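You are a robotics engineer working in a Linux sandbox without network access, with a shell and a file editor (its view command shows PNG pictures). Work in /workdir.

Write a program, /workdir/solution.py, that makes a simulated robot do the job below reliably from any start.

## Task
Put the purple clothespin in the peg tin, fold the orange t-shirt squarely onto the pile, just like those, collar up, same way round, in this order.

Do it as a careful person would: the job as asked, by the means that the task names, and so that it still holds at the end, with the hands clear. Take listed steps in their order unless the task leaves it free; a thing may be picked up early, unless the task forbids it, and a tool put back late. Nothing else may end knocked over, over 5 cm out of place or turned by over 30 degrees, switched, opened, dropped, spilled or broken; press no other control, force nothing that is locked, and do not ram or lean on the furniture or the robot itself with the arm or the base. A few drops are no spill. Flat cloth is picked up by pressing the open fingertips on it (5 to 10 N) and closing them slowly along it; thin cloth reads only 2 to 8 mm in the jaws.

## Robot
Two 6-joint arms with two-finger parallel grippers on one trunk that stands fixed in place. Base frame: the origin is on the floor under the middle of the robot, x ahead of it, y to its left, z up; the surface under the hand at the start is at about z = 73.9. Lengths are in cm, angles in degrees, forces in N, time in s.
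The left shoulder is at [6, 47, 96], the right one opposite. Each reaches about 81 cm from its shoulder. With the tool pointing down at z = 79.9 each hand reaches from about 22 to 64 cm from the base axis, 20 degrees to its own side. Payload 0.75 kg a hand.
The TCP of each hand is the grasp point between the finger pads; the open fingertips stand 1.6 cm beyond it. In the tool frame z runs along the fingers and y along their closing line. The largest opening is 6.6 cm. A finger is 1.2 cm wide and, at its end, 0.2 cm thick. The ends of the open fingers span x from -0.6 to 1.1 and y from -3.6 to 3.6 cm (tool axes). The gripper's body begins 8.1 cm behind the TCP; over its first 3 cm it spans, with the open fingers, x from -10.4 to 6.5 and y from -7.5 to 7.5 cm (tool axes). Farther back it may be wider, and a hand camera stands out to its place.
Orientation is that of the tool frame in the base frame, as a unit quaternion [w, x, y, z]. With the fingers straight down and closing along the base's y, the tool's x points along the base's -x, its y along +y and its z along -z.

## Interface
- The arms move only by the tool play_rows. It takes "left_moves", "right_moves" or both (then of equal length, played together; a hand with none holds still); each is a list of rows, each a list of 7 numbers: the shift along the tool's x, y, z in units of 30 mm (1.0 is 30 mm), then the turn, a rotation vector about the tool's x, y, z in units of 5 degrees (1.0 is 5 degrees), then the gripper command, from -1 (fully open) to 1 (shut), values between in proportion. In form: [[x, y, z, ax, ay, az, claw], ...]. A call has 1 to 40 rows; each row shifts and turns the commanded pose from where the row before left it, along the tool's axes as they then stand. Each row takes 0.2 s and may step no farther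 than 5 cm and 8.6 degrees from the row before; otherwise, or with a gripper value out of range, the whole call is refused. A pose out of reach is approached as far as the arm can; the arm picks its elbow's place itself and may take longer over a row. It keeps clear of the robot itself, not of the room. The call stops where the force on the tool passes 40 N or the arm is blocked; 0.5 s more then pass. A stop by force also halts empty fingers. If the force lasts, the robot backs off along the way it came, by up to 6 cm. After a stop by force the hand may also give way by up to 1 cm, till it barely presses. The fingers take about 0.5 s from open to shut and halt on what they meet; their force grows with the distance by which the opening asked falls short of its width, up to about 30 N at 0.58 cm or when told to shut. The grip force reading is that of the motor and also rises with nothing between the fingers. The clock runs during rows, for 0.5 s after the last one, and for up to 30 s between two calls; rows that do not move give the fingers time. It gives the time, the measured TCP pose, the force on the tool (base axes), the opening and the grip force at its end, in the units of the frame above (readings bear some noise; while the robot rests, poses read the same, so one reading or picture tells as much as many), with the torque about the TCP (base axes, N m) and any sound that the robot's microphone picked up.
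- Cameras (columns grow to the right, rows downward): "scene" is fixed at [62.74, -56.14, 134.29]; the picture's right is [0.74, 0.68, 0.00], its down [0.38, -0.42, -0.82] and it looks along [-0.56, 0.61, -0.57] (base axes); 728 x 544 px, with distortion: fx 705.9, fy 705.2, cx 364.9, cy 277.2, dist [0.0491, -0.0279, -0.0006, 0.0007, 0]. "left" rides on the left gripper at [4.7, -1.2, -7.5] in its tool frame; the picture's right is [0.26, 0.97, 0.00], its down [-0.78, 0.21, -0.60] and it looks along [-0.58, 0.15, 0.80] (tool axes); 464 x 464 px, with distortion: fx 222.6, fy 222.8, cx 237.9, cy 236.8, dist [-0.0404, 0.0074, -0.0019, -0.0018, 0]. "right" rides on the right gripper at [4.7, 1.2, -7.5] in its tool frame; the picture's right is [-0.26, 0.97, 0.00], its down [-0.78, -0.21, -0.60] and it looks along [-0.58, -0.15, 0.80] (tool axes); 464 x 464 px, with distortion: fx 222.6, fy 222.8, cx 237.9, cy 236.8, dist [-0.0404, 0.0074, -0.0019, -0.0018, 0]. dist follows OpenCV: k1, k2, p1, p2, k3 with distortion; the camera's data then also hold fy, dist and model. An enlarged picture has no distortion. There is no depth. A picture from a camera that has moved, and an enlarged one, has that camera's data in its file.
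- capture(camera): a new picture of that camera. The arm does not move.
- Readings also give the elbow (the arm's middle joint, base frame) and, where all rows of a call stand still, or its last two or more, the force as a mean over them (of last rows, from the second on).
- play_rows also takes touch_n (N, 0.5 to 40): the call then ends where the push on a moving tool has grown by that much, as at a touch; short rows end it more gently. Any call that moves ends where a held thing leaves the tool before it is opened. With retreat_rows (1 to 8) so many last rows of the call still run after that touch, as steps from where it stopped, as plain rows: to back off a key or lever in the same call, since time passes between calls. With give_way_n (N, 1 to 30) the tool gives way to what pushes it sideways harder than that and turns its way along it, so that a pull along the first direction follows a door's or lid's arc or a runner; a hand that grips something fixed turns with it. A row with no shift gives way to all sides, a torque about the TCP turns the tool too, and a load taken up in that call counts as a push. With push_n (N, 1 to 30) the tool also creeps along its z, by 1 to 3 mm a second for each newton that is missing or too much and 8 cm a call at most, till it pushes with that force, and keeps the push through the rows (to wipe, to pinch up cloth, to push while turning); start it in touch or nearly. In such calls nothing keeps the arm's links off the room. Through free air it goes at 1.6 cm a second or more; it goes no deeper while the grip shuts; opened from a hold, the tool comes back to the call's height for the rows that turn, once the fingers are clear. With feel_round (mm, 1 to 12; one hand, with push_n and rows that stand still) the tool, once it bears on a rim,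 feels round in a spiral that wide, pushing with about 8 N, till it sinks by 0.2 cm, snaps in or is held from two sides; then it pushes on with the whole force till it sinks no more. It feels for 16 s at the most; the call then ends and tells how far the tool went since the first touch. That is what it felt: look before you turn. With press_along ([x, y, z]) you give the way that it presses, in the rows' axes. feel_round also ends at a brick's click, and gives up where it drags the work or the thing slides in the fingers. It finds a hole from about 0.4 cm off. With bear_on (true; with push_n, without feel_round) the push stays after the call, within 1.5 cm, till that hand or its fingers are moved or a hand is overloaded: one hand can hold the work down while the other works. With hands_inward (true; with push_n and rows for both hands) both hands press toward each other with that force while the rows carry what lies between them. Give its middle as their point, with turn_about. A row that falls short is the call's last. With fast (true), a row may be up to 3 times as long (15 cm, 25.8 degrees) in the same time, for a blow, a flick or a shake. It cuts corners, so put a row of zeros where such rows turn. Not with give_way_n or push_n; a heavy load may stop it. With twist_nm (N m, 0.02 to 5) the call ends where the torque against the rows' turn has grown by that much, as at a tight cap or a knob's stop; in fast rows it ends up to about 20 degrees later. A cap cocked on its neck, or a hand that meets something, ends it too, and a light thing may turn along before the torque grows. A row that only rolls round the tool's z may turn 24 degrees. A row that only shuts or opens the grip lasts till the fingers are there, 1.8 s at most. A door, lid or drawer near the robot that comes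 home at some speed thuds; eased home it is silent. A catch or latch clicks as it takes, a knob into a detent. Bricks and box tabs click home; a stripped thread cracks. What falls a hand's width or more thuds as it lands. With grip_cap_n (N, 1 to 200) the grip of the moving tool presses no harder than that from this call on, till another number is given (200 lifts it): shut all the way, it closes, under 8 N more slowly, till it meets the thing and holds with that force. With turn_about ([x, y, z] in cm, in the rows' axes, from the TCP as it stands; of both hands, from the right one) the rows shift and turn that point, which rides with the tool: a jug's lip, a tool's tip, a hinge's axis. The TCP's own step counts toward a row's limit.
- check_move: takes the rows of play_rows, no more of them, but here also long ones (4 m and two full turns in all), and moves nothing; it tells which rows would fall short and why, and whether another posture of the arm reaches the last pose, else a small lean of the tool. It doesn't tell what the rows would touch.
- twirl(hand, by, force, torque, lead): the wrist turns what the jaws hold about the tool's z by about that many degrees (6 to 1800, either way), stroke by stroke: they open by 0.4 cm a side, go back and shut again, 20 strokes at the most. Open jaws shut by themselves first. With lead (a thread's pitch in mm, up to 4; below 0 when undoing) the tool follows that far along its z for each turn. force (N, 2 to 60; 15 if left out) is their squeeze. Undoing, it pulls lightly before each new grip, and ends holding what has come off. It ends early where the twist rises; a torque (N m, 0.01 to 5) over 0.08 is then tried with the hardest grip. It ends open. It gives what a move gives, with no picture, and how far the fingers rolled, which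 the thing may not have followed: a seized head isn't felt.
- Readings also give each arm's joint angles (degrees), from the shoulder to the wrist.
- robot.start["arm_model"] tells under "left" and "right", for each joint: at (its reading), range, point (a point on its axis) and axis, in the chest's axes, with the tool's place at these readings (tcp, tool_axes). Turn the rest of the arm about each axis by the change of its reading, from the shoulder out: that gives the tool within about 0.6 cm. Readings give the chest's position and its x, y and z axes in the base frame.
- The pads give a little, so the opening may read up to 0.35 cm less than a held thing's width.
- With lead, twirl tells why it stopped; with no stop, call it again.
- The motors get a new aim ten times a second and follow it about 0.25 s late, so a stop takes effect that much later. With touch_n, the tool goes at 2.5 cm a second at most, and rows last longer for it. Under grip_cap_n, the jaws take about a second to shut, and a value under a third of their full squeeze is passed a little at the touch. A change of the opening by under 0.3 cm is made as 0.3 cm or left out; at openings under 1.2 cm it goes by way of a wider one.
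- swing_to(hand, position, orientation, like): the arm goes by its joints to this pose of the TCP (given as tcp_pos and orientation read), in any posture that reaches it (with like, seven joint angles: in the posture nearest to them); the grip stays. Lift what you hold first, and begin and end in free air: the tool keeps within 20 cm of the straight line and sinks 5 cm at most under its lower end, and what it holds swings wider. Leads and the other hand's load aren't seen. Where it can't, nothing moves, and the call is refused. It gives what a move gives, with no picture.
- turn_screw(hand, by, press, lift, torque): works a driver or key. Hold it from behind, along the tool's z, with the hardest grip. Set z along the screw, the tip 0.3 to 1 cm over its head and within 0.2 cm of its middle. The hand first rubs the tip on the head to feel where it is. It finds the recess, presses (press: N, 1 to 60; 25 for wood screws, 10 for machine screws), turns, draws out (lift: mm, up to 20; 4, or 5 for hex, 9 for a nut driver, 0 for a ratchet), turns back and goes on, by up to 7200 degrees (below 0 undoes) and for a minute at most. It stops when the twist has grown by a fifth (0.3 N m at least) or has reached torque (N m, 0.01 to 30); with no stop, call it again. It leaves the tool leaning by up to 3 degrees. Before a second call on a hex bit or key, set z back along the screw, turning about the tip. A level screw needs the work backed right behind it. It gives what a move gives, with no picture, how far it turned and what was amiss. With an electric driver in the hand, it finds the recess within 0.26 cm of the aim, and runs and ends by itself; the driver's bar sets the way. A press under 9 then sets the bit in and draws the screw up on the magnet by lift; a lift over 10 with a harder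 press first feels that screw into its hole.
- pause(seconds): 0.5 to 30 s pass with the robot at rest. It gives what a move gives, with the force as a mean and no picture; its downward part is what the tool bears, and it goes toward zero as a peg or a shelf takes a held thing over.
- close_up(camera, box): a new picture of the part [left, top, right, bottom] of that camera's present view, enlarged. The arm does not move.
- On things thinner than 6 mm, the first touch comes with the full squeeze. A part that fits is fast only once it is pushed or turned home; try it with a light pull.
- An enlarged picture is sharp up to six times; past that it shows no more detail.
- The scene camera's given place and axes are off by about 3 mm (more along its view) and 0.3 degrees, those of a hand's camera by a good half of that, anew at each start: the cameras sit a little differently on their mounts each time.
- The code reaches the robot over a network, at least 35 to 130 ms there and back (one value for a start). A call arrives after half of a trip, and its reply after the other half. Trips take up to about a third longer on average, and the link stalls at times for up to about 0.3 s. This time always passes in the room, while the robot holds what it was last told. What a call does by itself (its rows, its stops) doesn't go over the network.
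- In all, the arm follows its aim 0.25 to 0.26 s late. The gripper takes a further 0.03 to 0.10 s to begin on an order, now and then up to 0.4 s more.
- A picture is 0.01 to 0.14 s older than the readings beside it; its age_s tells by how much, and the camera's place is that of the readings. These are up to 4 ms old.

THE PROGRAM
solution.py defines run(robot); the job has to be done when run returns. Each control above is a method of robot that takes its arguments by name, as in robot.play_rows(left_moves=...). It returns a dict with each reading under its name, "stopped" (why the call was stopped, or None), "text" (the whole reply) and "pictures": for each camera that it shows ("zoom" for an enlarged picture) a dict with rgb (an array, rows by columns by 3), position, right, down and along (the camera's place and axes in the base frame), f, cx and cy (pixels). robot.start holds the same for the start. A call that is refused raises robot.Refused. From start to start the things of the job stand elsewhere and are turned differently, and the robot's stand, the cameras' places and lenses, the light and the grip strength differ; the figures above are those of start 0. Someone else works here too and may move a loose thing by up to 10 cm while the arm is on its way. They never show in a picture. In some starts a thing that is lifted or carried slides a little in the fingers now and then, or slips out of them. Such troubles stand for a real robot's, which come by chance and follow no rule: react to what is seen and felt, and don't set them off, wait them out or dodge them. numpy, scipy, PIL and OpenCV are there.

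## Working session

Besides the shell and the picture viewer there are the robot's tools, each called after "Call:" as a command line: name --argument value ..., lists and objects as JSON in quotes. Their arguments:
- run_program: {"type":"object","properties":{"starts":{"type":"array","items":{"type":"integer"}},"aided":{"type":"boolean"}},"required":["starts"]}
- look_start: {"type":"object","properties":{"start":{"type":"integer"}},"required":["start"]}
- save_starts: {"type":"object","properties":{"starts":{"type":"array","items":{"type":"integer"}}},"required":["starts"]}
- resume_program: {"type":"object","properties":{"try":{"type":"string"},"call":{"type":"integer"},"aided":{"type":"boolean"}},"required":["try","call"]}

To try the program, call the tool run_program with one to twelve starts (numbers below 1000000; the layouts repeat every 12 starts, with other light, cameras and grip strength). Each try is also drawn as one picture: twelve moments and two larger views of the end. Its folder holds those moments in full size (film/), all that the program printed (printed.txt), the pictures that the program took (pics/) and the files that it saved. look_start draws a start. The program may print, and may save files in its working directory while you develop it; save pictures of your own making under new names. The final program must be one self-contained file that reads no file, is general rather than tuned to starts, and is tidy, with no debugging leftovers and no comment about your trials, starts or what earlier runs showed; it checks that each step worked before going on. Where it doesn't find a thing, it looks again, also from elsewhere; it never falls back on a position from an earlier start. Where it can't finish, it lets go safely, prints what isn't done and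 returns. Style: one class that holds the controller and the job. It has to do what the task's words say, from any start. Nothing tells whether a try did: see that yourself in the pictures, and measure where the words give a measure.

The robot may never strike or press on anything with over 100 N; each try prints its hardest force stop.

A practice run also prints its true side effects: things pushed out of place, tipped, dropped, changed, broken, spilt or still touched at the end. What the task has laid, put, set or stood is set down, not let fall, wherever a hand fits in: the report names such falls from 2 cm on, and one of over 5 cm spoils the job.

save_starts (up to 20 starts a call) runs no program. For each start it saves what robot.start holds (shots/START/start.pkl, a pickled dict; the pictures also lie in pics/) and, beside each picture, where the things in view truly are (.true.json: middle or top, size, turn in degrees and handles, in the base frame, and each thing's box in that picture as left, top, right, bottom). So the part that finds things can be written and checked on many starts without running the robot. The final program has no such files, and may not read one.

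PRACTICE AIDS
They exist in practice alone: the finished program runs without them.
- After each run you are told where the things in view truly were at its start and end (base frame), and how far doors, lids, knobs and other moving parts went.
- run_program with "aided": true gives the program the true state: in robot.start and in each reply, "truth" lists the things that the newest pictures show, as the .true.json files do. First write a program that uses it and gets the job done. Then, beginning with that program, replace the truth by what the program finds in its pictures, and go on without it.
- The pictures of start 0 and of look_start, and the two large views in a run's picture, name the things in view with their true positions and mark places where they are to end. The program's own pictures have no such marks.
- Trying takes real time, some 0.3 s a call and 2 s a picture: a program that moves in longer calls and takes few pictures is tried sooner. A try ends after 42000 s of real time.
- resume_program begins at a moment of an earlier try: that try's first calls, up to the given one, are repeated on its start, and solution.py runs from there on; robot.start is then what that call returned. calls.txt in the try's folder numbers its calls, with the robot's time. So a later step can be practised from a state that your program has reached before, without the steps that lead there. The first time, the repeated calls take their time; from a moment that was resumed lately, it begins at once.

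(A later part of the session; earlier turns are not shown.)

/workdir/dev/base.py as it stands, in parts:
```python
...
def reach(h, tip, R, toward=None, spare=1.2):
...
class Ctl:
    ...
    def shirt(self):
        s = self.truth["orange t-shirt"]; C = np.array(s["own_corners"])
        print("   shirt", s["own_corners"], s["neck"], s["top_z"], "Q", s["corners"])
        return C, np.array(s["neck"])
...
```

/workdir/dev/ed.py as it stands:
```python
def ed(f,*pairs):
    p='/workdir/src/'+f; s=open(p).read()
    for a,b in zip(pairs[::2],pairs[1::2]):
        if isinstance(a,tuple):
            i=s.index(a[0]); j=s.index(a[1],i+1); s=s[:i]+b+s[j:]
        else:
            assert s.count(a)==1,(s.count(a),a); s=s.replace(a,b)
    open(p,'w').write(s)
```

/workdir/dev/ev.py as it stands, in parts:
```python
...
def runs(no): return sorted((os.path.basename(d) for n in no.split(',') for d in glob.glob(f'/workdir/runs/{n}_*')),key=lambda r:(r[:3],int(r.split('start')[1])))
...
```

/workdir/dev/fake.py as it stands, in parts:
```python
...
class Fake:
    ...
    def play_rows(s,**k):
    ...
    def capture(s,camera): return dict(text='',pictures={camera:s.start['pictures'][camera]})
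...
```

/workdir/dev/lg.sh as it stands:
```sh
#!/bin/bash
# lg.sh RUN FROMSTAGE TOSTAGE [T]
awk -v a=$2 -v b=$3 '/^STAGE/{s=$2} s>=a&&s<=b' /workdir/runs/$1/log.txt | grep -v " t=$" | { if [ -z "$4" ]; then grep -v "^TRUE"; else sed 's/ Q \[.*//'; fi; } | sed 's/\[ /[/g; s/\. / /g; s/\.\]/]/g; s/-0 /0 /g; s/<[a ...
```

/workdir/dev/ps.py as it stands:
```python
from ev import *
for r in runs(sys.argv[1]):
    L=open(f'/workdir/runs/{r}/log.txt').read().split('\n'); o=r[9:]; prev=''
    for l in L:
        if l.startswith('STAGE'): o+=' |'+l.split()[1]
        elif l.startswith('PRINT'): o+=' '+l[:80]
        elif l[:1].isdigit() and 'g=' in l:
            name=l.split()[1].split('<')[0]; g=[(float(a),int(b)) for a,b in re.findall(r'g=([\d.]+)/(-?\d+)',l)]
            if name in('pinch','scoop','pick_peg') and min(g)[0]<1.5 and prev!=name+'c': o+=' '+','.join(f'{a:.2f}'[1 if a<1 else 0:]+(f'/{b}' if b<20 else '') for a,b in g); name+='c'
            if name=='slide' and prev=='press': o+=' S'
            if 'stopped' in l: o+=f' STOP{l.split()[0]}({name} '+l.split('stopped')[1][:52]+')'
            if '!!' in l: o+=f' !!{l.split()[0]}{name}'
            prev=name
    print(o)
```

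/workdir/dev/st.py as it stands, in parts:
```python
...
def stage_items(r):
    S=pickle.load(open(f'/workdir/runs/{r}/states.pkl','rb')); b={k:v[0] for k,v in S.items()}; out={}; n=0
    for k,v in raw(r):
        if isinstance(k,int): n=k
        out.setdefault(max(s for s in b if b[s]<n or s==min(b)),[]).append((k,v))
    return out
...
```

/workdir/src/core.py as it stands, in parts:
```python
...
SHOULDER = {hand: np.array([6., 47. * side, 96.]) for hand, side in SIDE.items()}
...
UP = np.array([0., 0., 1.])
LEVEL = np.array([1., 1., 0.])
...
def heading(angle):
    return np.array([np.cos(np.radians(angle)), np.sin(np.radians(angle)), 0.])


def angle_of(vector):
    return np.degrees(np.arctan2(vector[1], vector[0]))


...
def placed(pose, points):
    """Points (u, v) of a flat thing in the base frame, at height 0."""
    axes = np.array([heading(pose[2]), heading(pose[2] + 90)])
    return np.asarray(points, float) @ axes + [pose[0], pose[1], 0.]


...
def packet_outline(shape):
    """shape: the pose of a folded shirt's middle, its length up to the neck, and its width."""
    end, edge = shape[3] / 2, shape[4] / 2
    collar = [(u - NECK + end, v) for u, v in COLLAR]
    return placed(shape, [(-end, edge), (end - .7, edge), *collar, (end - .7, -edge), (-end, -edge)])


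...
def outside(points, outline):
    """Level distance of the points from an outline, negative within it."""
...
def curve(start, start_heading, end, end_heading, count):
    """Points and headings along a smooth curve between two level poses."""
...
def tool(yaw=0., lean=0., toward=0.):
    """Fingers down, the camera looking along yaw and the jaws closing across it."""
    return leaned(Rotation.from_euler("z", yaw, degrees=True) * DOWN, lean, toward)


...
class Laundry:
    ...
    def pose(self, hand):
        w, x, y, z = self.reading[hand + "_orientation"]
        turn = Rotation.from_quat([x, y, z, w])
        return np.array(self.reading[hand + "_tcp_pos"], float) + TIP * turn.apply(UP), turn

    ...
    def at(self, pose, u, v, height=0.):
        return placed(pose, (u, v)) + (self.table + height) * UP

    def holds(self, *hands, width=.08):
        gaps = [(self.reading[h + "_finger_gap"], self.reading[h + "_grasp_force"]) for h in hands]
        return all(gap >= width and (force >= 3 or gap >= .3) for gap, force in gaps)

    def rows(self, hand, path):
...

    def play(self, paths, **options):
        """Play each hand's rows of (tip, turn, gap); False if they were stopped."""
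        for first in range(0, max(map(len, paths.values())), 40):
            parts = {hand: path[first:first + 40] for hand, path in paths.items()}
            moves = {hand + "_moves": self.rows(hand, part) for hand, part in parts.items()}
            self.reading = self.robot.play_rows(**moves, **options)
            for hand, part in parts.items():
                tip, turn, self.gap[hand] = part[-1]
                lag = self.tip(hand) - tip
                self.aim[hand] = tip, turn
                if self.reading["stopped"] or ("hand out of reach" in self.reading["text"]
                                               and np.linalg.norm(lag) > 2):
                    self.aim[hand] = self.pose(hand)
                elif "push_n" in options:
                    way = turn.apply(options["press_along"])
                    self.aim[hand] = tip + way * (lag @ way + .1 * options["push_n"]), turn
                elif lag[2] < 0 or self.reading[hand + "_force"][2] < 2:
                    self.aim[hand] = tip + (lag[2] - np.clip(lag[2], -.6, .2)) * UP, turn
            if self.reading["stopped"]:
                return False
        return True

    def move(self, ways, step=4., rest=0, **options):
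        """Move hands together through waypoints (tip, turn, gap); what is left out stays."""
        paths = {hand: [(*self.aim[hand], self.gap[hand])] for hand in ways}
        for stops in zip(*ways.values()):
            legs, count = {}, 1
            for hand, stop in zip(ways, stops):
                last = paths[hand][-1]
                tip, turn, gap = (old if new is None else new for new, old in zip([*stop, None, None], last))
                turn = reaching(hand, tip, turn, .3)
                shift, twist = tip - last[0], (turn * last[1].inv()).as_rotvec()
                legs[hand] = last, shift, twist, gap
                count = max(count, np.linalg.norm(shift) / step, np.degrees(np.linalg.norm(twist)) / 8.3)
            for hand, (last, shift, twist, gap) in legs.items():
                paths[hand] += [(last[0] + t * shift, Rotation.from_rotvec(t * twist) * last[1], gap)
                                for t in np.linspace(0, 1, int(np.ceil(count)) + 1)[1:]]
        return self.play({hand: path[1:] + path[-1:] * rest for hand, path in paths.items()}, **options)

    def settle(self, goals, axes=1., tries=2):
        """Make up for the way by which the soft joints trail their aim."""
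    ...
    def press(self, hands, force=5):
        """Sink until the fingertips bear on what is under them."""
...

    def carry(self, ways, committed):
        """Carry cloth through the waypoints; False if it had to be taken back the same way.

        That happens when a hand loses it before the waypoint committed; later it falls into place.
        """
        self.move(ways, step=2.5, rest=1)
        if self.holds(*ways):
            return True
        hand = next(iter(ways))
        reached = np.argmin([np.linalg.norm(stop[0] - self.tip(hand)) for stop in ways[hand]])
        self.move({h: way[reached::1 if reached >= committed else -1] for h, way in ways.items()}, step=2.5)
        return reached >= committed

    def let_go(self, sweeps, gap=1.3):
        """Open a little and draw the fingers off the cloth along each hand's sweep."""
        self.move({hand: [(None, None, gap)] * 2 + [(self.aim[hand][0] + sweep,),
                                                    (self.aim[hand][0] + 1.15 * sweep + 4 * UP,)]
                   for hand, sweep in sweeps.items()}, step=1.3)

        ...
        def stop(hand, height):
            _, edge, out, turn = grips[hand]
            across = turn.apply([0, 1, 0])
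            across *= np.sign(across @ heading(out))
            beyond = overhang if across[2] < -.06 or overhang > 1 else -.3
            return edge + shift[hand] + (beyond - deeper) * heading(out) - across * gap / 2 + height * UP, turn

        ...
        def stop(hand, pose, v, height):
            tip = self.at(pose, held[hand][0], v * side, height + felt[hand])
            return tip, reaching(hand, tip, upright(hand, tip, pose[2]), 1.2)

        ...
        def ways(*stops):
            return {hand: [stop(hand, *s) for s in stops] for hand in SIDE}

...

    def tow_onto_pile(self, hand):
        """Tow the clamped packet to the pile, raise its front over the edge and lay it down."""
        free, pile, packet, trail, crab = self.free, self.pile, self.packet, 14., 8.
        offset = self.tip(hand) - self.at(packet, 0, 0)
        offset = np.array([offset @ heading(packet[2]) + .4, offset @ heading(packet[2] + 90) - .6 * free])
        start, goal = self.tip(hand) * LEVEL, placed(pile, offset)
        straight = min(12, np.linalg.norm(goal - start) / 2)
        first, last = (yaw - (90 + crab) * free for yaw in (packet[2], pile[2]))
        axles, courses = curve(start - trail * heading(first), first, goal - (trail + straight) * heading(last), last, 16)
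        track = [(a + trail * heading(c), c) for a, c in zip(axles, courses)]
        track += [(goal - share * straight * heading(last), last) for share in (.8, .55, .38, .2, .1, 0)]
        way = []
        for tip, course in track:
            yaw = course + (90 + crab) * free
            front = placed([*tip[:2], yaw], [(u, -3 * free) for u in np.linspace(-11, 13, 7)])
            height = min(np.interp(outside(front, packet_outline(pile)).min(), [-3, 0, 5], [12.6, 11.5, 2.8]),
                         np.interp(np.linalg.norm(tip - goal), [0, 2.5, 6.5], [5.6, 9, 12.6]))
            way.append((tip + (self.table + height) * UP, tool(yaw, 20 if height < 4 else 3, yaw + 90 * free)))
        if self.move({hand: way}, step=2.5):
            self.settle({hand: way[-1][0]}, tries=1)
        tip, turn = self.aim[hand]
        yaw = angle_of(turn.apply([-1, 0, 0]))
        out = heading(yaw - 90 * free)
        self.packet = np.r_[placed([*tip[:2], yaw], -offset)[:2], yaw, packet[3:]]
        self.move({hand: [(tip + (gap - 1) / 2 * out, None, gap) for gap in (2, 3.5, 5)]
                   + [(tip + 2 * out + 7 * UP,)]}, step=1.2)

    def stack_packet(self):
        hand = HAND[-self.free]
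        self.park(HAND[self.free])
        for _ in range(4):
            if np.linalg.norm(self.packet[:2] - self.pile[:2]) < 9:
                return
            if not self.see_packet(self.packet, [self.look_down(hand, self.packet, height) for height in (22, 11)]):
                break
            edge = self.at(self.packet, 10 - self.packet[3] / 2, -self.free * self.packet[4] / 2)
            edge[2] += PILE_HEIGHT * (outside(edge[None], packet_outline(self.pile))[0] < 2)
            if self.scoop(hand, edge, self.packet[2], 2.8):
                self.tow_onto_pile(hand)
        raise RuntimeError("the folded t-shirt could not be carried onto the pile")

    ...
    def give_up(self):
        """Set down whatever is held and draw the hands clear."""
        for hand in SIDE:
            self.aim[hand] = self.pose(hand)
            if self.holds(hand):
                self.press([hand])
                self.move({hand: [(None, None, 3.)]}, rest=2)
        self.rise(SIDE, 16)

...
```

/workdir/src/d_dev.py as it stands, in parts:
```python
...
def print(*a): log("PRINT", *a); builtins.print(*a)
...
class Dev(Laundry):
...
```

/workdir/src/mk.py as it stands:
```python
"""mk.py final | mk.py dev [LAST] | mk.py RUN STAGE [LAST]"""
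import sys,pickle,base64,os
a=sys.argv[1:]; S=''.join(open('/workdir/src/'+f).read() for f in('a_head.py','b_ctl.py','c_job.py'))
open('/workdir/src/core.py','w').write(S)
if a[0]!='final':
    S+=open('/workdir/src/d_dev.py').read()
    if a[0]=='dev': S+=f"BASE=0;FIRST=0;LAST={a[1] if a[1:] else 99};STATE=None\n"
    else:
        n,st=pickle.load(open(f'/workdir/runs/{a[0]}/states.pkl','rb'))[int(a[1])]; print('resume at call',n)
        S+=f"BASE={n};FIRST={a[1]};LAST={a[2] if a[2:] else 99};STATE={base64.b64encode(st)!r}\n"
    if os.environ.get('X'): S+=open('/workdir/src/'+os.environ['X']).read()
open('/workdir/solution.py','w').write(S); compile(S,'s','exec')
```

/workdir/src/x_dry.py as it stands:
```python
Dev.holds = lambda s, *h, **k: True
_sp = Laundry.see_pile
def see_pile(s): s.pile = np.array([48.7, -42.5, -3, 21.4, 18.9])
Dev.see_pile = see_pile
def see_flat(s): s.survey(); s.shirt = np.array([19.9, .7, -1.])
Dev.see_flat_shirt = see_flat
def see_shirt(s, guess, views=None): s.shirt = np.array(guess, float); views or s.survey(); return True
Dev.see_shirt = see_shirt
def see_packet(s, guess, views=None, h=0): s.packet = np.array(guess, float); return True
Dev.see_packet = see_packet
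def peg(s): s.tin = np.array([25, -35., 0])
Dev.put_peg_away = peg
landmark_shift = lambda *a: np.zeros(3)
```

```bash
cd /workdir/dev; python3 st.py 026,030,034 3; diff <(sed -n '/def lay_collar_over/,/def fold_in_half/p' ../runs/030_start7/solution.py) <(sed -n '/def lay_collar_over/,/def fold_in_half/p' ../src/c_job.py); ./lg.sh 034_start109 3 3 T | tail -22 | cut -c1-200
```

```text
0 yaw 1 w [15.5 17.3] [8.8 8.2] |2 -43,-15 -42,3 -10,-8 -9,-25 size [20.2 24. ] |3 -3,13 -4,-5 -8,-6 -18,10 |6 -1,12 -3,-4 -7,-6 -17,13
1 yaw 1 w [7. 9.] [7.3 9.4] |2 -42,-1 -41,4 -7,-6 -7,6 size [20.7 17.9] |3 -5,1 -6,0 -4,-7 -4,4 |6 -3,3 -6,3 -4,-6 -4,8
2 yaw -0 w [6.5 8.7] [8.7 9. ] |2 -42,1 -42,2 -8,-6 -7,8 size [20.7 18.6] |3 -4,-0 -4,-1 -5,-6 -7,7 |6 -2,2 -3,0 -3,-4 -7,10
3 yaw 1 w [7.6 8.6] [ 7.5 10. ] |2 -43,-1 -42,1 -7,-5 -8,7 size [20.8 18.6] |3 -4,0 -5,-1 -5,-8 -7,4 |6 -3,3 -5,1 -5,-7 -6,7
4 yaw -0 w [7.9 8.9] [7.4 9.2] |2 -43,-1 -42,2 -8,-7 -9,6 size [20.2 17.8] |3 -1,1 -3,-1 -9,-10 -7,2 |6 0,5 -2,0 -9,-9 -6,4
5 yaw 1 w [6.1 9.1] [8.1 9.1] |2 -41,1 -42,3 -8,-6 -7,5 size [19.3 17.9] |3 -2,-0 -2,-0 -9,-2 -8,6 |6 -1,2 -2,0 -8,-3 -7,8
6 yaw 2 w [8.5 7.8] [7.4 8.7] |2 -43,-1 -42,2 -8,-6 -10,7 size [20.7 17.5] |3 -3,1 -4,-2 -7,-9 -8,5 |6 -1,2 -3,-1 -7,-8 -7,6
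7 yaw 2 w [8.2 7.3] [8.1 8.4] |2 -43,-3 -42,2 -9,-6 -10,6 size [20.1 19.5] |3 -2,3 -3,-1 -6,-9 -8,9 |6 -2,3 -4,-1 -8,-9 -12,12
8 yaw -0 w [7.8 6.5] [8.2 9.1] |2 -43,-1 -41,0 -8,-7 -10,6 size [21.1 18.1] |3 -4,2 -6,1 -5,-9 -10,12 |6 -2,5 -4,2 -7,-7 -9,12
9 yaw 5 w [7.7 8.6] [9. 9.] |2 -42,-1 -43,2 -10,-7 -8,7 size [20.  18.6] |3 -3,2 -2,-1 -6,-8 -9,11 |6 -0,4 -1,-3 -6,-9 -12,15
10 yaw 3 w [7.5 9.4] [8.  8.5] |2 -43,0 -42,4 -9,-7 -9,8 size [21.3 18.5] |3 -5,1 -6,-1 -6,-7 -10,2 |6 -2,5 -5,-0 -5,-6 -7,5
11 yaw -0 w [7.6 8.8] [8.8 9. ] |2 -41,-1 -41,4 -8,-6 -8,6 size [19.6 18.8] |3 -2,-0 -3,-1 -9,-3 -6,-0 |6 -2,1 -3,-0 -9,-4 -6,1
0 yaw 3 w [8.  9.8] [9.5 8.7] |2 -42,-0 -42,5 -9,-5 -7,4 size [19.8 19. ] |3 -1,3 -0,-2 -8,6 -6,-3 |6 0,5 -0,-1 -7,7 -6,-2
5 yaw 2 w [7.3 9.2] [9.5 9.4] |2 -42,-0 -42,4 -8,-4 -9,7 size [19.3 18.3] |3 -0,2 -1,-4 -11,0 -7,-6 |6 1,4 0,-4 -11,1 -7,-5
7 yaw -1 w [9.1 8.3] [9.4 8.9] |2 -43,-4 -43,2 -10,-6 -10,7 size [19.9 18.4] |3 -1,4 -2,-4 -12,2 -7,-5 |6 0,5 -2,-4 -11,3 -6,-5
8 yaw -1 w [8.1 8.3] [8.6 8.9] |2 -42,-1 -42,1 -8,-6 -10,5 size [19.6 17.4] |3 -2,2 -1,-1 -6,5 -8,-6 |6 0,5 -1,-1 -5,5 -7,-5
9 yaw 4 w [9.5 9.8] [10.   9.1] |2 -41,-3 -43,3 -11,-6 -9,4 size [19.8 19.6] |3 -2,5 -1,-3 -9,4 -7,-3 |6 -1,6 -1,-3 -8,4 -6,-3
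11 yaw -3 w [8.6 8.8] [9.2 9.3] |2 -42,-2 -42,3 -9,-5 -9,5 size [20.  17.7] |3 -2,2 -2,-3 -12,3 -8,-6 |6 -1,3 -2,-3 -10,4 -7,-5
109 yaw 1 w [8.3 8.7] [8.9 9.1] |2 -43,-1 -42,2 -10,-6 -9,6 size [20.7 18. ] |3 -4,1 -4,-3 -9,3 -6,-5 |5 2,3 -3,-1 -3,6 -6,-1 |6 0,3 -2,-3 -5,4 -4,-5
110 yaw -3 w [8.2 9.1] [7.5 9.4] |2 -41,-2 -41,1 -7,-6 -8,5 size [20.1 17.9] |3 -4,1 -4,0 -10,2 -6,-4 |5 -3,1 -2,0 -9,-2 -4,-6
111 yaw -3 w [8.2 8.4] [9.  9.3] |2 -42,0 -43,4 -9,-5 -9,7 size [21.2 18. ] |3 -5,0 -5,-4 -10,2 -7,-7 |5 -4,1 -4,-4 -9,3 -6,-6 |6 -3,2 -4,-4 -8,3 -7,-6
112 yaw -5 w [8.  8.8] [8.8 9.6] |2 -42,-2 -43,1 -9,-5 -9,5 size [20.2 18.5] |3 -3,1 -3,-1 -12,1 -7,-5 |5 -2,4 -2,-1 -10,3 -6,-4 |6 -2,4 -3,-1 -10,3 -6,-4
114 yaw 0 w [8.5 8.5] [7.7 9.4] |2 -43,-1 -42,0 -8,-5 -9,6 size [20.4 17.6] |3 -3,-0 -4,-2 -7,4 -7,-7 |5 -1,0 -2,-2 -5,4 -5,-7 |6 -1,1 -2,-2 -5,4 -6,-6
118 yaw -3 w [8.  8.3] [9.1 9.1] |2 -42,-2 -42,2 -9,-5 -9,6 size [20.8 18. ] |3 -4,0 -4,-3 -12,2 -7,-7 |5 -3,1 -3,-3 -10,3 -7,-7 |6 -3,1 -3,-3 -10,3 -7,-7
13,15c13,14
<         def carry(*stops):
<             self.move({h: [stop(h, *s) for s in stops] for h in SIDE}, step=2.5, rest=1)
<             return self.holds(*SIDE)
---
>         def ways(*stops):
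>             return {hand: [stop(hand, *s) for s in stops] for hand in SIDE}
28,32c27,32
<         drawn = np.r_[placed(shirt, (max(25.5 - shirt[0], 0), 0))[:2], shirt[2:]]
<         u = np.linalg.norm(drawn - shirt)
<         if not (carry((42, 4, 0), (u + 40.2, 8.5, 0))
<                 and carry((u + 37, 6.5, .2), (u + 25, 6, .55), (u + 13, 6, .85, -8), (u + 7, 6, 1, -10))):
<             carry((u + 25, 6, .55), (u + 39, 5, 0), (u + 41, 2, 0))
---
>         u = 29 - shirt[0]
>         self.shirt = drawn = np.r_[placed(shirt, (u, 0))[:2], shirt[2:]]
>         self.move(ways((42, 4, 0), (u + 38, 11.5, 0)), step=2.5, rest=1)
>         if not (self.holds(*SIDE) and self.carry(ways((u + 34, 6.5, .2), (u + 25, 6, .5), (u + 13, 6, .85, -8),
>                                                       (u + 6, 6, 1, -10)), 3)):
>             self.move(ways((u + 37, 2, 0)), step=2.5)
34d33
<             self.shirt = drawn
39,40c38,39
<         u, v = hem @ heading(yaw) - .3, hem @ heading(yaw + 90)
<         carry((u + 1.5, 4.5, 1, -15, v), (u, 2.2, 1, -18, v))
---
>         u, v = hem @ heading(yaw) - 3.8, hem @ heading(yaw + 90) - .5 * self.free
>         self.carry(ways((u + 1.5, 4.5, 1, -15, v), (u, 2.2, 1, -18, v)), 0)
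LM [0 -0.1]
145 pinch t=172.8 | l [63.3 8.6 74.4] d=[0.1 -0.6 0.6] l=34 F=[-5 2 7] g=0.23/26 | r [63.3 -6.1 75 ] d=[0.2 0.3 0.6] l=39 F=[-5 -2 7] g=0.35/27
TRUE orange t-shirt mid [45.6, 0.5, 74.6] own [[23.1 -1.8 75.5] [23.3 1.4 75.7] [57 -4.6 75.9] [57.2 6.8 75 ]] neck [65.0, 1.2, 74.3] top 76.1
146 pinch t=174.2 | l [62.7 8.7 74.6] d=[-0.6 0.1 -2.2] l=33 F=[2 -2 0] g=0.23/27 | r [62.8 -6.2 75.1] d=[-0.5 -0.2 -2.3] l=38 F=[1 2 -2] g=0.35/27
TRUE orange t-shirt mid [45.5, 0.4, 74.6] own [[23.1 -1.8 75.5] [23.3 1.4 75.7] [56.9 -4.6 76 ] [57 6.6 75.1]] neck [64.5, 1.1, 74.4] top 76.1
147 lay_collar_over t=176.3 | l [66.5 8.5 86.4] d=[-0.4 -0.3 0.8] l=37 F=[-5 2 1] g=0.23/27 | r [66.6 -5.9 87 ] d=[-0.5 0.3 0.8] l=42 F=[-4 -2 0] g=0.35/27
TRUE orange t-shirt mid [52.7, 0.2, 77.4] own [[31.3 -2 75.5] [31.4 1.1 75.7] [62.2 -4.4 82 ] [62.5 6.3 81.5]] neck [68.6, 1.0, 86.3] top 87.7
148 carry t=180.1 | l [34.8 8.2 80 ] d=[-0.1 -0.1 -0.1] l=34 F=[2 -2 -2] g=0.23/27 | r [35.2 -6.8 80.6] d=[0.1 -0.2 -0.1] l=33 F=[2 3 -1] g=0.35/27
TRUE orange t-shirt mid [41.6, 0.1, 75.6] own [[31.2 -2.1 75.5] [31.5 2 75.7] [38.1 -4 74.9] [38.1 5.5 76 ]] neck [33.3, 0.1, 80.4] top 81.6
LM [1.9 -1.4]
LM [2.1 -1.2]
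151 carry t=182.2 | l [27.5 6.3 77.4] d=[0.5 -0.3 1 ] l=37 F=[1 0 1] g=0.23/28 | r [27.8 -8.4 77.6] d=[0.5 -0.1 0.7] l=36 F=[1 1 0] g=0.31/26
TRUE orange t-shirt mid [36.7, -1.0, 75.3] own [[28.8 -2.2 75.3] [29 1.5 74.7] [34.2 -4.1 74.8] [31.7 4 75.3]] neck [25.4, -1.4, 77.3] top 78.8
152 settle t=183.1 | l [27.3 6.5 76.5] d=[0.6 -0.4 0.2] l=37 F=[2 -1 1] g=0.23/27 | r [27.5 -8.2 77.3] d=[0.6 0.1 0.6] l=36 F=[0 0 1] g=0.31/27
TRUE orange t-shirt mid [36.5, -0.9, 75.2] own [[28.6 -2.1 75.2] [28.8 1.6 74.7] [34 -4 74.8] [31.5 4.1 75.3]] neck [25.0, -1.2, 76.7] top 78.5
153 settle t=183.9 | r [27.4 -8.3 76.9] d=[0.7 0.1 0.2] l=36 F=[1 0 1] g=0.31/27
TRUE orange t-shirt mid [36.4, -0.9, 75.2] own [[28.5 -2.1 75.2] [28.7 1.6 74.6] [33.9 -4 74.8] [31.4 4.1 75.3]] neck [25.0, -1.2, 76.4] top 78.3
154 let_go t=190.9 | l [24.5 8 79.4] d=[0.3 -0.1 -0.9] l=36 F=[1 0 -3] g=1.64/0 | r [24.7 -9.9 80 ] d=[0.4 -0.2 -0.8] l=36 F=[0 1 -2] g=1.64/0
TRUE orange t-shirt mid [36.5, -0.9, 75.2] own [[28.6 -2 75 ] [28.8 1.6 74.8] [33.9 -4 74.8] [31.5 4.1 75.4]] neck [25.0, -1.2, 74.1] top 77.4
155 rise t=191.7 | l [24.3 8.3 82.4] d=[0.1 0.2 -0.8] l=36 F=[0 0 -1] g=1.64/0 | r [24.4 -10.1 82.3] d=[0.1 -0.4 -0.9] l=35 F=[0 0 -1] g=1.64/0
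156 survey t=194.9 | l [36.5 18.9 98.4] d=[-0.5 -0.1 -0.8] l=1 F=[0 0 -2] g=6.59/0 | r [36.5 -18.9 98.5] d=[-0.5 0.1 -0.7] l=1 F=[1 0 -2] g=6.59/0
FIT shirt [36.1 -0.1 179.9 20.7 18 ] cov 1.00 out 0.00 guess [36.2 -0.7 181 ]
```

```bash
cd /workdir; grep -h -o "t=[0-9.]* [a-z][^|]*" runs/0[0-3]*/log.txt | grep -v " w=" | sed 's/t=[0-9.]* //; s/[0-9.]\+/N/g' | sort | uniq -c | sort -rn | cut -c1-260 | head; grep -h "stopped" runs/026_start0/log.txt | cut -c1-420
```

```text
      8 stopped in row N (left hand): the arm was blocked (arm near the other arm); the commanded pose is now the measured one 
      1 stopped in row N (right hand): the arm was blocked (hand on the robot's body); the commanded pose is now the measured one 
      1 stopped in row N (left hand): the held thing left the tool; the commanded pose is now the measured one 
111 lay_side_over<fold_side t=110.5 stopped in row 16 (left hand): the held thing left the tool; the commanded pose is now the measured one | l [ 26.6 -20.8 81.8] d=[ 0.6 -0. -0. ] l=36 F=[ 1 -3 0] g=0.0/22 | r [ 57.9 -28.5 86.4] d=[0.1 0.2 0. ] l=14 F=[0 0 0] g=0.18/29
133 settle<lay_side_over t=139.4 stopped in row 2 (left hand): the arm was blocked (arm near the other arm); the commanded pose is now the measured one | l [53.3 -3.7 76.8] d=[ 0.2 -0.4 1.2] l=35 F=[-1 2 0] g=0.14/30 | r [21.6 4.4 74.6] d=[ 0.2 -0.4 -0.9] l=27 F=[0 1 1] g=0.22/30
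```

```bash
cd /workdir/dev; grep -l "arm near the other" ../runs/*/log.txt; python3 - <<'E'
from ed import ed
ed('b_ctl.py',
('    def play(self, paths','    def move(self'),
'''    def play(self, paths, **options):
        """Play each hand's rows of (tip, turn, gap); False if they were cut short."""
        for first in range(0, max(map(len, paths.values())), 40):
            parts = {hand: path[first:first + 40] for hand, path in paths.items()}
            moves = {hand + "_moves": self.rows(hand, part) for hand, part in parts.items()}
            self.reading = self.robot.play_rows(**moves, **options)
            lags = {hand: self.tip(hand) - part[-1][0] for hand, part in parts.items()}
            cut_short = self.reading["stopped"] or ("hand out of reach" in self.reading["text"]
                                                    and max(map(np.linalg.norm, lags.values())) > 2)
            for hand, lag in lags.items():
                tip, turn, self.gap[hand] = parts[hand][-1]
                if cut_short:
                    tip, turn = self.pose(hand)
                elif "push_n" in options:
                    way = turn.apply(options["press_along"])
                    tip = tip + way * (lag @ way + .1 * options["push_n"])
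                elif lag[2] < 0 or self.reading[hand + "_force"][2] < 2:
                    tip = tip + (lag[2] - np.clip(lag[2], -.6, .2)) * UP
                self.aim[hand] = tip, turn
            if cut_short:
                return False
        return True

''',
('    def carry(self, ways, committed)','    def let_go('),
'''    def carry(self, ways, committed=None):
        """Carry cloth through the waypoints, passing over any that an arm falls short of.

        If a hand loses it before the waypoint committed, it is taken back the same way and the
        result is False; later it falls into place. Without committed, a loss ends the move.
        """
        hand, first = next(iter(ways)), 0
        while first < len(ways[hand]):
            arrived = self.move({h: way[first:] for h, way in ways.items()}, step=2.5, rest=1)
            reached = first + np.argmin([np.linalg.norm(stop[0] - self.tip(hand)) for stop in ways[hand][first:]])
            if not self.holds(*ways):
                onward = committed is not None and reached >= committed
                if committed is not None:
                    self.move({h: way[reached::1 if onward else -1] for h, way in ways.items()}, step=2.5)
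                return onward
            if "force" in (self.reading["stopped"] or ""):
                raise RuntimeError("something is in the arm's way")
            first = len(ways[hand]) if arrived else reached + 1
        return True

''')
ed('c_job.py',
('    def tow_onto_pile','    def stack_packet'),
'''    def track_to_pile(self, hand, goal):
        """The hand's places and the packet's yaws that bring it up square, within the arm's reach."""
        start, trail, crab = self.tip(hand) * LEVEL, 14., 98. * self.free
        first, last = self.packet[2] - crab, self.pile[2] - crab
        for straight in np.linspace(min(12, np.linalg.norm(goal - start) / 2), 5, 8):
            axles, courses = curve(start - trail * heading(first), first,
                                   goal - (trail + straight) * heading(last), last, 16)
            track = [(axle + trail * heading(course), course + crab) for axle, course in zip(axles, courses)]
            if max(np.linalg.norm((tip - SHOULDER[hand])[:2]) for tip, _ in track[6:]) < 69:
                break
        return track + [(goal - left * heading(last), last + crab) for left in (9.5, 6.5, 4.5, 2.4, 1.2, 0) if left < straight]

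    def tow_onto_pile(self, hand):
        """Tow the clamped packet to the pile, raise its front over the edge and lay it down."""
        free, packet = self.free, self.packet
        offset = self.tip(hand) - self.at(packet, 0, 0)
        offset = np.array([offset @ heading(packet[2]) + .4, offset @ heading(packet[2] + 90) - .3 * free])
        goal, way = placed(self.pile, offset), []
        for tip, yaw in self.track_to_pile(hand, goal):
            front = placed([*tip[:2], yaw], [(u, -3 * free) for u in np.linspace(-11, 13, 7)])
            height = min(np.interp(outside(front, packet_outline(self.pile)).min(), [-3, 0, 5], [12.6, 11.5, 2.8]),
                         np.interp(np.linalg.norm(tip - goal), [0, 2.5, 6.5], [5.6, 9, 12.6]))
            way.append((tip + (self.table + height) * UP, tool(yaw, 20 if height < 4 else 3, yaw + 90 * free)))
        if self.carry({hand: way}):
            self.settle({hand: way[-1][0]}, tries=1)
        tip, turn = self.aim[hand]
        yaw = angle_of(turn.apply([-1, 0, 0]))
        out = heading(yaw - 90 * free)
        self.packet = np.r_[placed([*tip[:2], yaw], -offset)[:2], yaw, packet[3:]]
        self.move({hand: [(tip + (gap - 1) / 2 * out, None, gap) for gap in (2, 3.5, 5)]
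                   + [(tip + 2 * out + 7 * UP,)]}, step=1.2)

''',
'''            if self.holds(hand):
                self.press([hand])
''','''            if self.gap[hand] == 0 and self.holds(hand):
                self.press([hand])
''',
'u = 29 - shirt[0]','u = 31 - shirt[0]',
'(u + 38, 11.5, 0)','(u + 37.5, 12.3, 0)',
'''(u + 13, 6, .85, -8),
                                                      (u + 6, 6, 1, -10)), 3)''','''(u + 15, 6.5, .8, -8),
                                                      (u + 7, 9.5, 1, -10)), 3)''',
'hem @ heading(yaw) - 3.8','hem @ heading(yaw) - 4.5',
'ways((u + 1.5, 4.5, 1, -15, v), (u, 2.2, 1, -18, v))','ways((u + 3.2, 9.5, 1, -12, v), (u + 1.2, 5.5, 1, -15, v), (u, 2.2, 1, -18, v))',
)
E
cat > x16.py <<'E'
from st import *
from core import *
class J(Laundry):
    def __init__(s): pass
    def tip(s,h): return s.t
for r in runs(sys.argv[1]):
    I=stage_items(r); F=[f for k,f in raw(r) if k=='fit']
    pile=[f for f in F if f['thing']=='pile'][-1]['res'][0]; p0=[v for k,v in I[4] if k=='fit'][-1]['res'][0]; tin=[f for f in F if f['thing']=='tin'][-1]['res'][0]
    j=J(); j.free=1; j.packet=p0; j.pile=pile; j.t=placed(p0,(0,-5.)); tr_=j.track_to_pile('right',placed(pile,(0,-5.)))
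    T=np.array([t for t,_ in tr_]); c=np.array([y for _,y in tr_]); d=np.linalg.norm(T[:,:2]-[6,-47],axis=1)
    cl=min(outside(np.r_[tin,0][None],packet_outline([*placed([*t[:2],q],(0,5))[:2],q,21,18]))[0]-5.2 for t,q in zip(T,c))
    H=[outside(placed([*t[:2],q],[(u,-3) for u in np.linspace(-11,13,7)]),packet_outline(pile)).min() for t,q in zip(T,c)]
    print(r,p0[:3],pile[:3],'straight %.0f xmax %.0f reach %.0f tinclear %.1f'%(np.linalg.norm(T[15]-T[-1]),T[:,0].max(),d.max(),cl),c[[0,3,7,11,13,14,15]].round(),np.round(H[11:16]))
E
python3 ../src/mk.py dev; python3 x16.py 026,034
```

```text
../runs/016_start6/log.txt
../runs/025_start3/log.txt
../runs/026_start0/log.txt
../runs/026_start1/log.txt
../runs/026_start10/log.txt
../runs/026_start3/log.txt
../runs/026_start4/log.txt
../runs/026_start6/log.txt
../runs/026_start9/log.txt
026_start0 [35.3  2.3  6.1] [ 47.6 -40.5  19.9] straight 12 xmax 49 reach 52 tinclear 2.9 [10. 20. 26. 26. 24. 22. 20.] [ 1. -0. -2. -4. -5.]
026_start1 [43.6  9.2 16.8] [ 49.4 -50.7 -20.7] straight 12 xmax 65 reach 64 tinclear 5.9 [ 24.  37.  39.  22.   3.  -9. -21.] [ 2. -0. -3. -4. -5.]
026_start2 [42.4 13.3 13.6] [ 55.3 -50.8 -31.6] straight 7 xmax 73 reach 68 tinclear 7.5 [ 23.  40.  43.  24.  -1. -17. -32.] [-1. -4. -7. -8. -8.]
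026_start3 [41.9  9.4 11.1] [ 55.6 -37.   17.4] straight 12 xmax 57 reach 62 tinclear 5.9 [15. 25. 31. 28. 24. 21. 17.] [ 2. -0. -2. -4. -5.]
026_start4 [37.2  2.3 10.8] [ 48.7 -44.6  17.6] straight 12 xmax 50 reach 54 tinclear 2.2 [14. 21. 25. 24. 21. 20. 18.] [ 2.  0. -2. -3. -5.]
026_start5 [42.4 12.7 15.4] [ 56.4 -28.2   5.3] straight 11 xmax 63 reach 69 tinclear 6.6 [24. 41. 48. 37. 24. 15.  5.] [-2. -4. -5. -5. -6.]
026_start6 [36.   6.1  8.1] [ 52.4 -40.9  25.6] straight 12 xmax 55 reach 56 tinclear 8.2 [12. 20. 27. 29. 28. 27. 26.] [ 3.  1. -1. -3. -5.]
026_start7 [40.5  5.6  3.8] [ 48.  -42.4  -1.4] straight 12 xmax 56 reach 58 tinclear 7.4 [11. 28. 34. 25. 14.  7. -1.] [-0. -2. -4. -4. -5.]
026_start8 [44.  11.3  5.6] [ 54.7 -36.4  -6.5] straight 12 xmax 65 reach 68 tinclear 10.3 [16. 37. 45. 32. 16.  5. -7.] [-1. -3. -4. -5. -5.]
026_start9 [42.2  7.5  5.1] [ 53.6 -43.8  -9.2] straight 12 xmax 65 reach 64 tinclear 7.9 [16. 37. 45. 32. 14.  3. -9.] [ 0. -2. -4. -5. -5.]
026_start10 [43.7  7.3  3.8] [ 57.5 -43.1  11. ] straight 12 xmax 60 reach 61 tinclear 7.9 [11. 26. 34. 29. 22. 17. 11.] [ 2. -1. -2. -4. -5.]
026_start11 [42.8  8.6  7.4] [ 53.6 -55.3   3.7] straight 12 xmax 58 reach 61 tinclear 4.8 [13. 24. 29. 22. 14.  9.  4.] [ 5.  2. -1. -3. -5.]
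034_start109 [42.9 10.1 10.4] [ 49.5 -50.7 -20.4] straight 12 xmax 65 reach 63 tinclear 6.0 [ 19.  35.  39.  23.   4.  -8. -20.] [ 2. -0. -3. -4. -5.]
034_start110 [43.   8.5 14.2] [ 55.4 -50.9 -31.2] straight 8 xmax 74 reach 69 tinclear 7.6 [ 24.  42.  46.  27.   1. -16. -31.] [-1. -4. -7. -7. -9.]
034_start111 [41.6  9.2  6.9] [ 55.7 -36.6  18.7] straight 12 xmax 57 reach 62 tinclear 5.5 [12. 23. 30. 29. 25. 22. 19.] [ 2. -0. -2. -4. -5.]
034_start112 [36.5  5.8 13.3] [ 48.6 -44.5  17.4] straight 12 xmax 50 reach 56 tinclear 2.4 [16. 22. 25. 24. 21. 19. 17.] [ 3.  1. -1. -3. -5.]
034_start114 [35.7  9.8 13.7] [ 52.4 -40.6  25.3] straight 12 xmax 54 reach 59 tinclear 8.1 [16. 22. 26. 27. 27. 26. 25.] [ 5.  2. -0. -3. -5.]
034_start118 [43.4 11.3 11.6] [ 57.2 -43.1  10.4] straight 12 xmax 60 reach 65 tinclear 7.8 [17. 28. 33. 27. 20. 16. 10.] [ 3.  1. -2. -3. -5.]
```

```bash
cd /workdir; X=x_dry.py python3 src/mk.py dev && python3 dev/fake.py 7; tail -3 /tmp/log.txt | cut -c1-200; grep -c . /tmp/log.txt; python3 src/mk.py dev
```

```text
104 look_down<smooth_pile right t=
105 look_down<smooth_pile t=0.0 | r [ 45.7 -42.4 98.1] d=[ 0. -0.1 0.2] l=12 F=[0 0 0] g=6.6/0
106 look_down<smooth_pile right t=
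118
```

Call:
run_program --starts '[109,110,113,116]' --aided true

```text
start 109: the program ran to its end; ended at 275 s after 198 calls; force stops 0; side effects: none; picture: runs/035_start109/film.png
truly, at the start (base frame, cm): purple clothespin middle [29.1, 24.8, 74.4], turned 60.0 degrees; peg tin top [26.7, -49.7, 74.4], turned -179.0 degrees; orange t-shirt middle [46.8, -11.1, 74.2], its own corners (two of the hem, then the upper outer ends) [[22.4, -25.9, 74.1], [24.9, 7.3, 74.2], [60.1, 13.3, 74.2], [56.4, -37.1, 74.2]], the middle of its top edge [67.0, -12.6, 74.1], 100% lying open; peg tin middle [26.7, -49.7, 75.9], turned -89.0 degrees; folded child t-shirt middle [50.0, -51.2, 77.0], turned -111.0 degrees; folded child t-shirt middle [49.9, -50.8, 74.9], turned -113.0 degrees; clothespin jaw middle [29.9, 24.5, 74.4], turned to -0.0 degrees (shut 0.0, open 14.0)
truly, at the end (base frame, cm): purple clothespin middle [26.7, -49.4, 74.8], turned -179.0 degrees; peg tin top [26.7, -49.7, 74.4], turned -179.0 degrees; orange t-shirt middle [49.5, -50.4, 79.4], its own corners (two of the hem, then the upper outer ends) [[55.9, -52.0, 78.7], [54.1, -54.3, 78.9], [56.0, -50.0, 79.0], [53.1, -56.6, 80.1]], the middle of its top edge [58.5, -54.5, 78.3], 27% lying open; folded child t-shirt middle [50.0, -51.2, 77.0], turned -111.0 degrees; folded child t-shirt middle [49.9, -50.8, 74.9], turned -113.0 degrees; peg tin middle [26.7, -49.7, 75.9], turned -89.0 degrees; clothespin jaw middle [26.6, -48.6, 74.8], turned to -0.0 degrees (shut 0.0, open 14.0); mending carton middle [69.3, 44.4, 79.9], turned -99.0 degrees; rag carton middle [59.8, -83.2, 79.9], turned -89.0 degrees
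truly, parts that move: clothespin jaw turns from 0 (shut) to 14 (open) degrees: -0 at the start, -0 to -0 on the way, -0 at the end

start 110: the program ran to its end; ended at 276 s after 208 calls; force stops 0; side effects: none; picture: runs/035_start110/film.png
truly, at the start (base frame, cm): purple clothespin middle [38.0, 25.7, 73.7], turned -161.0 degrees; peg tin top [33.8, -42.2, 73.6], turned 170.0 degrees; orange t-shirt middle [47.2, -10.3, 73.4], its own corners (two of the hem, then the upper outer ends) [[22.8, -25.1, 73.4], [25.5, 8.1, 73.4], [60.6, 13.9, 73.5], [56.6, -36.4, 73.5]], the middle of its top edge [67.4, -12.0, 73.4], 100% lying open; peg tin middle [33.8, -42.2, 75.2], turned -100.0 degrees; folded child t-shirt middle [55.9, -51.4, 76.3], turned -122.0 degrees; folded child t-shirt middle [55.8, -50.5, 74.2], turned -125.0 degrees; clothespin jaw middle [37.7, 26.4, 73.7], turned to -0.0 degrees (shut 0.0, open 14.0)
truly, at the end (base frame, cm): purple clothespin middle [33.4, -42.2, 74.1], turned -180.0 degrees; peg tin top [33.8, -42.2, 73.6], turned 170.0 degrees; orange t-shirt middle [55.5, -50.3, 78.8], its own corners (two of the hem, then the upper outer ends) [[60.0, -54.0, 78.2], [59.4, -52.0, 78.5], [57.7, -51.7, 78.6], [59.2, -57.6, 79.7]], the middle of its top edge [63.7, -56.9, 77.7], 26% lying open; folded child t-shirt middle [55.9, -51.4, 76.3], turned -122.0 degrees; folded child t-shirt middle [55.8, -50.5, 74.2], turned -125.0 degrees; peg tin middle [33.8, -42.2, 75.2], turned -100.0 degrees; rag carton middle [60.1, -81.5, 79.2], turned -90.0 degrees; mending carton middle [71.9, 45.9, 79.2], turned -100.0 degrees
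truly, parts that move: clothespin jaw turns from 0 (shut) to 14 (open) degrees: -0 at the start, -0 to -0 on the way, -0 at the end

start 113: the program ran to its end; ended at 272 s after 210 calls; force stops 0; side effects: none; picture: runs/035_start113/film.png
truly, at the start (base frame, cm): purple clothespin middle [26.3, 36.7, 74.9], turned -52.0 degrees; peg tin top [33.4, -22.3, 74.8], turned -174.0 degrees; orange t-shirt middle [49.7, 8.4, 74.6], its own corners (two of the hem, then the upper outer ends) [[28.3, -10.5, 74.6], [25.0, 22.7, 74.6], [58.6, 34.6, 74.7], [63.6, -15.6, 74.7]], the middle of its top edge [69.8, 10.4, 74.5], 100% lying open; clothespin jaw middle [25.8, 36.1, 74.9], turned to -0.0 degrees (shut 0.0, open 14.0); peg tin middle [33.4, -22.3, 76.4], turned -84.0 degrees
truly, at the end (base frame, cm): purple clothespin middle [33.3, -22.0, 75.3], turned 0.0 degrees; peg tin top [33.4, -22.3, 74.8], turned -174.0 degrees; orange t-shirt middle [55.3, -28.2, 79.9], its own corners (two of the hem, then the upper outer ends) [[61.4, -25.1, 80.1], [61.6, -28.4, 79.6], [56.9, -25.4, 79.4], [60.8, -30.9, 80.5]], the middle of its top edge [67.3, -26.9, 78.7], 29% lying open; folded child t-shirt middle [56.6, -28.1, 77.5], turned -86.0 degrees; folded child t-shirt middle [56.4, -27.9, 75.4], turned -89.0 degrees; peg tin middle [33.4, -22.3, 76.4], turned -84.0 degrees; clothespin jaw middle [33.4, -22.8, 75.3], turned to -0.0 degrees (shut 0.0, open 14.0); rag carton middle [76.1, -58.6, 80.4], turned -79.0 degrees
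truly, parts that move: clothespin jaw turns from 0 (shut) to 14 (open) degrees: -0 at the start, -0 to -0 on the way, -0 at the end

start 116: the program ran to its end; ended at 245 s after 183 calls; force stops 0; side effects: none; picture: runs/035_start116/film.png
truly, at the start (base frame, cm): purple clothespin middle [28.4, 46.8, 75.2], turned -62.0 degrees; peg tin top [30.3, -25.0, 75.1], turned 168.0 degrees; orange t-shirt middle [50.4, 11.2, 74.9], its own corners (two of the hem, then the upper outer ends) [[29.0, -7.8, 74.9], [25.6, 25.3, 74.9], [59.2, 37.4, 75.0], [64.3, -12.8, 75.0]], the middle of its top edge [70.5, 13.2, 74.9], 100% lying open; peg tin middle [30.3, -25.0, 76.7], turned -102.0 degrees; clothespin jaw middle [27.7, 46.4, 75.2], turned to -0.0 degrees (shut 0.0, open 14.0)
truly, at the end (base frame, cm): purple clothespin middle [29.8, -24.6, 75.4], turned 1.0 degrees; peg tin top [30.3, -25.0, 75.1], turned 168.0 degrees; orange t-shirt middle [54.2, -35.6, 80.3], its own corners (two of the hem, then the upper outer ends) [[61.3, -33.2, 80.2], [60.0, -35.7, 80.3], [60.1, -31.3, 79.8], [59.7, -41.2, 81.4]], the middle of its top edge [65.1, -35.3, 79.3], 26% lying open; folded child t-shirt middle [55.0, -36.7, 77.8], turned -98.0 degrees; folded child t-shirt middle [54.9, -36.9, 75.7], turned -100.0 degrees; peg tin middle [30.3, -25.0, 76.7], turned -102.0 degrees; clothespin jaw middle [30.0, -24.6, 76.2], turned to -0.0 degrees (shut 0.0, open 14.0); rag carton middle [66.6, -62.3, 80.7], turned -84.0 degrees; mending carton middle [64.1, 65.7, 80.7], turned -94.0 degrees
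truly, parts that move: clothespin jaw turns from 0 (shut) to 14 (open) degrees: -0 at the start, -0 to -0 on the way, -0 at the end
```

```bash
cd /workdir/dev; python3 st.py 035 3; python3 ps.py 035; python3 yw.py 035; python3 ev.py 035
```

```text
109 yaw 0 w [8.2 8.6] [8.4 9.4] |2 -43,-2 -42,0 -9,-6 -9,6 size [22. 18.] |3 -6,0 -7,-2 -7,2 -7,-4 |5 -2,3 -4,1 -2,5 -6,-1 |6 -3,1 -4,-2 -4,3 -4,-4
110 yaw -4 w [7.3 9.1] [ 7.1 10.3] |2 -42,1 -40,-3 -7,-5 -7,5 size [22.4 18.3] |3 -8,-1 -9,1 -10,0 -6,-4 |5 -3,4 -3,6 -4,6 -5,0 |6 -5,0 -6,2 -8,1 -3,-3
113 yaw -3 w [ 8.1 10.5] [8.4 8.7] |2 -42,-1 -42,2 -9,-4 -9,3 size [21.7 18.6] |3 -6,2 -6,-1 -10,2 -7,-3 |5 -5,3 -6,-0 -10,4 -7,-3 |6 -6,3 -6,-1 -10,3 -7,-3
116 yaw -2 w [8.  7.9] [8.  8.9] |2 -43,-2 -42,0 -8,-6 -10,7 size [22.3 17.1] |3 -6,0 -7,-1 -7,3 -7,-7 |5 -3,2 -5,0 -4,4 -6,-5 |6 -4,2 -5,-0 -5,4 -6,-6
109 |0 1.21/14 1.21/14 |1 S .20,.23 |2 .20,.23 |3 .23,.27 |4 .35 |5 .86/9 |6
110 |0 1.15/14 1.22/12 |1 S .20,.16 |2 .18,.00 .47/5 |3 .31,.32 |4 .32 |5 .77 |6
113 |0 1.29/16 1.26/16 |1 S .20,.17 |2 .17,.54/3 |3 .31,.17 |4 .31 |5 .85 |6
116 |0 1.24/14 .89/14 |1 .24,.24 |2 .24,.57/3 |3 .30,.24 |4 .43 |5 1.00/19 |6
035_start109 start   6.4 (Q   6.1 ax   7.9) bear   5.8 dist 60 pile -20.2 (-21) err fit  -4.1 Q  -3.3 ax  -3.5 off -0.5  0.4 size [21.6 18.5] [19.2 18.1] pileerr -0.6  0.3
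035_start110 start  15.2 (Q  16.6 ax  16.6) bear  11.6 dist 61 pile -31.0 (-32) err fit  -2.0 Q  -4.4 ax  -6.8 off -0.3  0.7 size [21.7 18.3] [19.8 17. ] pileerr -0.7  0.1
035_start113 start  15.1 (Q  14.0 ax  11.2) bear  16.3 dist 41 pile   5.0 (  4) err fit   4.5 Q   9.5 ax   2.2 off -0.4 -0.0 size [21.8 18.4] [20.4 17.7] pileerr -0.5 -0.4
035_start116 start   9.4 (Q   7.3 ax   9.3) bear  12.6 dist 50 pile  -6.7 ( -8) err fit   8.7 Q   6.6 ax   9.6 off -0.5  0.8 size [22.1 17.4] [20.5 17. ] pileerr -0.6  0.2
start109 mid [-0.8  0.6  1.3] neck [ 9.1 -0. ] top 4.0 Q [-10.5  -7.7] [ 8. -8.] [11.   8.9] [-10.5   9.7]
start110 mid [-0.9  0.7  1.4] neck [ 9.5 -0.5] top 4.2 Q [-10.4  -7.1] [ 5.5 -6.9] [10.7  9.8] [-10.3   9.8]
start113 mid [-1.3 -0.   1.4] neck [10.8  0.5] top 4.0 Q [-10.4  -9.1] [12.7 -4.9] [ 8.4 10.9] [-11.6   8. ]
start116 mid [-0.9  1.   1.4] neck [9.8 2.8] top 4.4 Q [-10.   -8.8] [ 8.1 -4.8] [ 9.2 11.3] [-12.2   7.4]
```

View /workdir/pics/a.png

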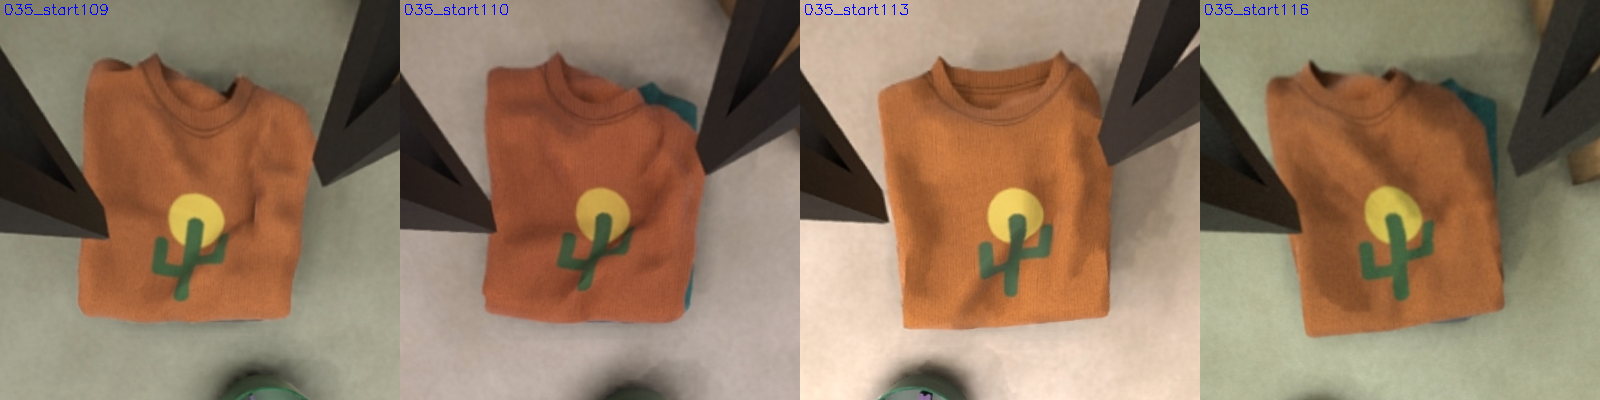

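```bash
cd /workdir; cat > src/x_snap.py <<'E'
def carry(s, ways, committed=None):
    (h, way), = ways.items(); n = len(way); cuts = [0, 6, 10, 13, n - 6, n - 4, n - 2, n]
    for a, b in zip(cuts, cuts[1:]):
        s.move({h: way[a:b]}, step=2.5); s.robot.capture(camera="scene"); s.robot.capture(camera=h)
    return True
Dev.carry = carry
E
X=x_snap.py python3 src/mk.py 035_start116 5
```

```text
resume at call 163
```

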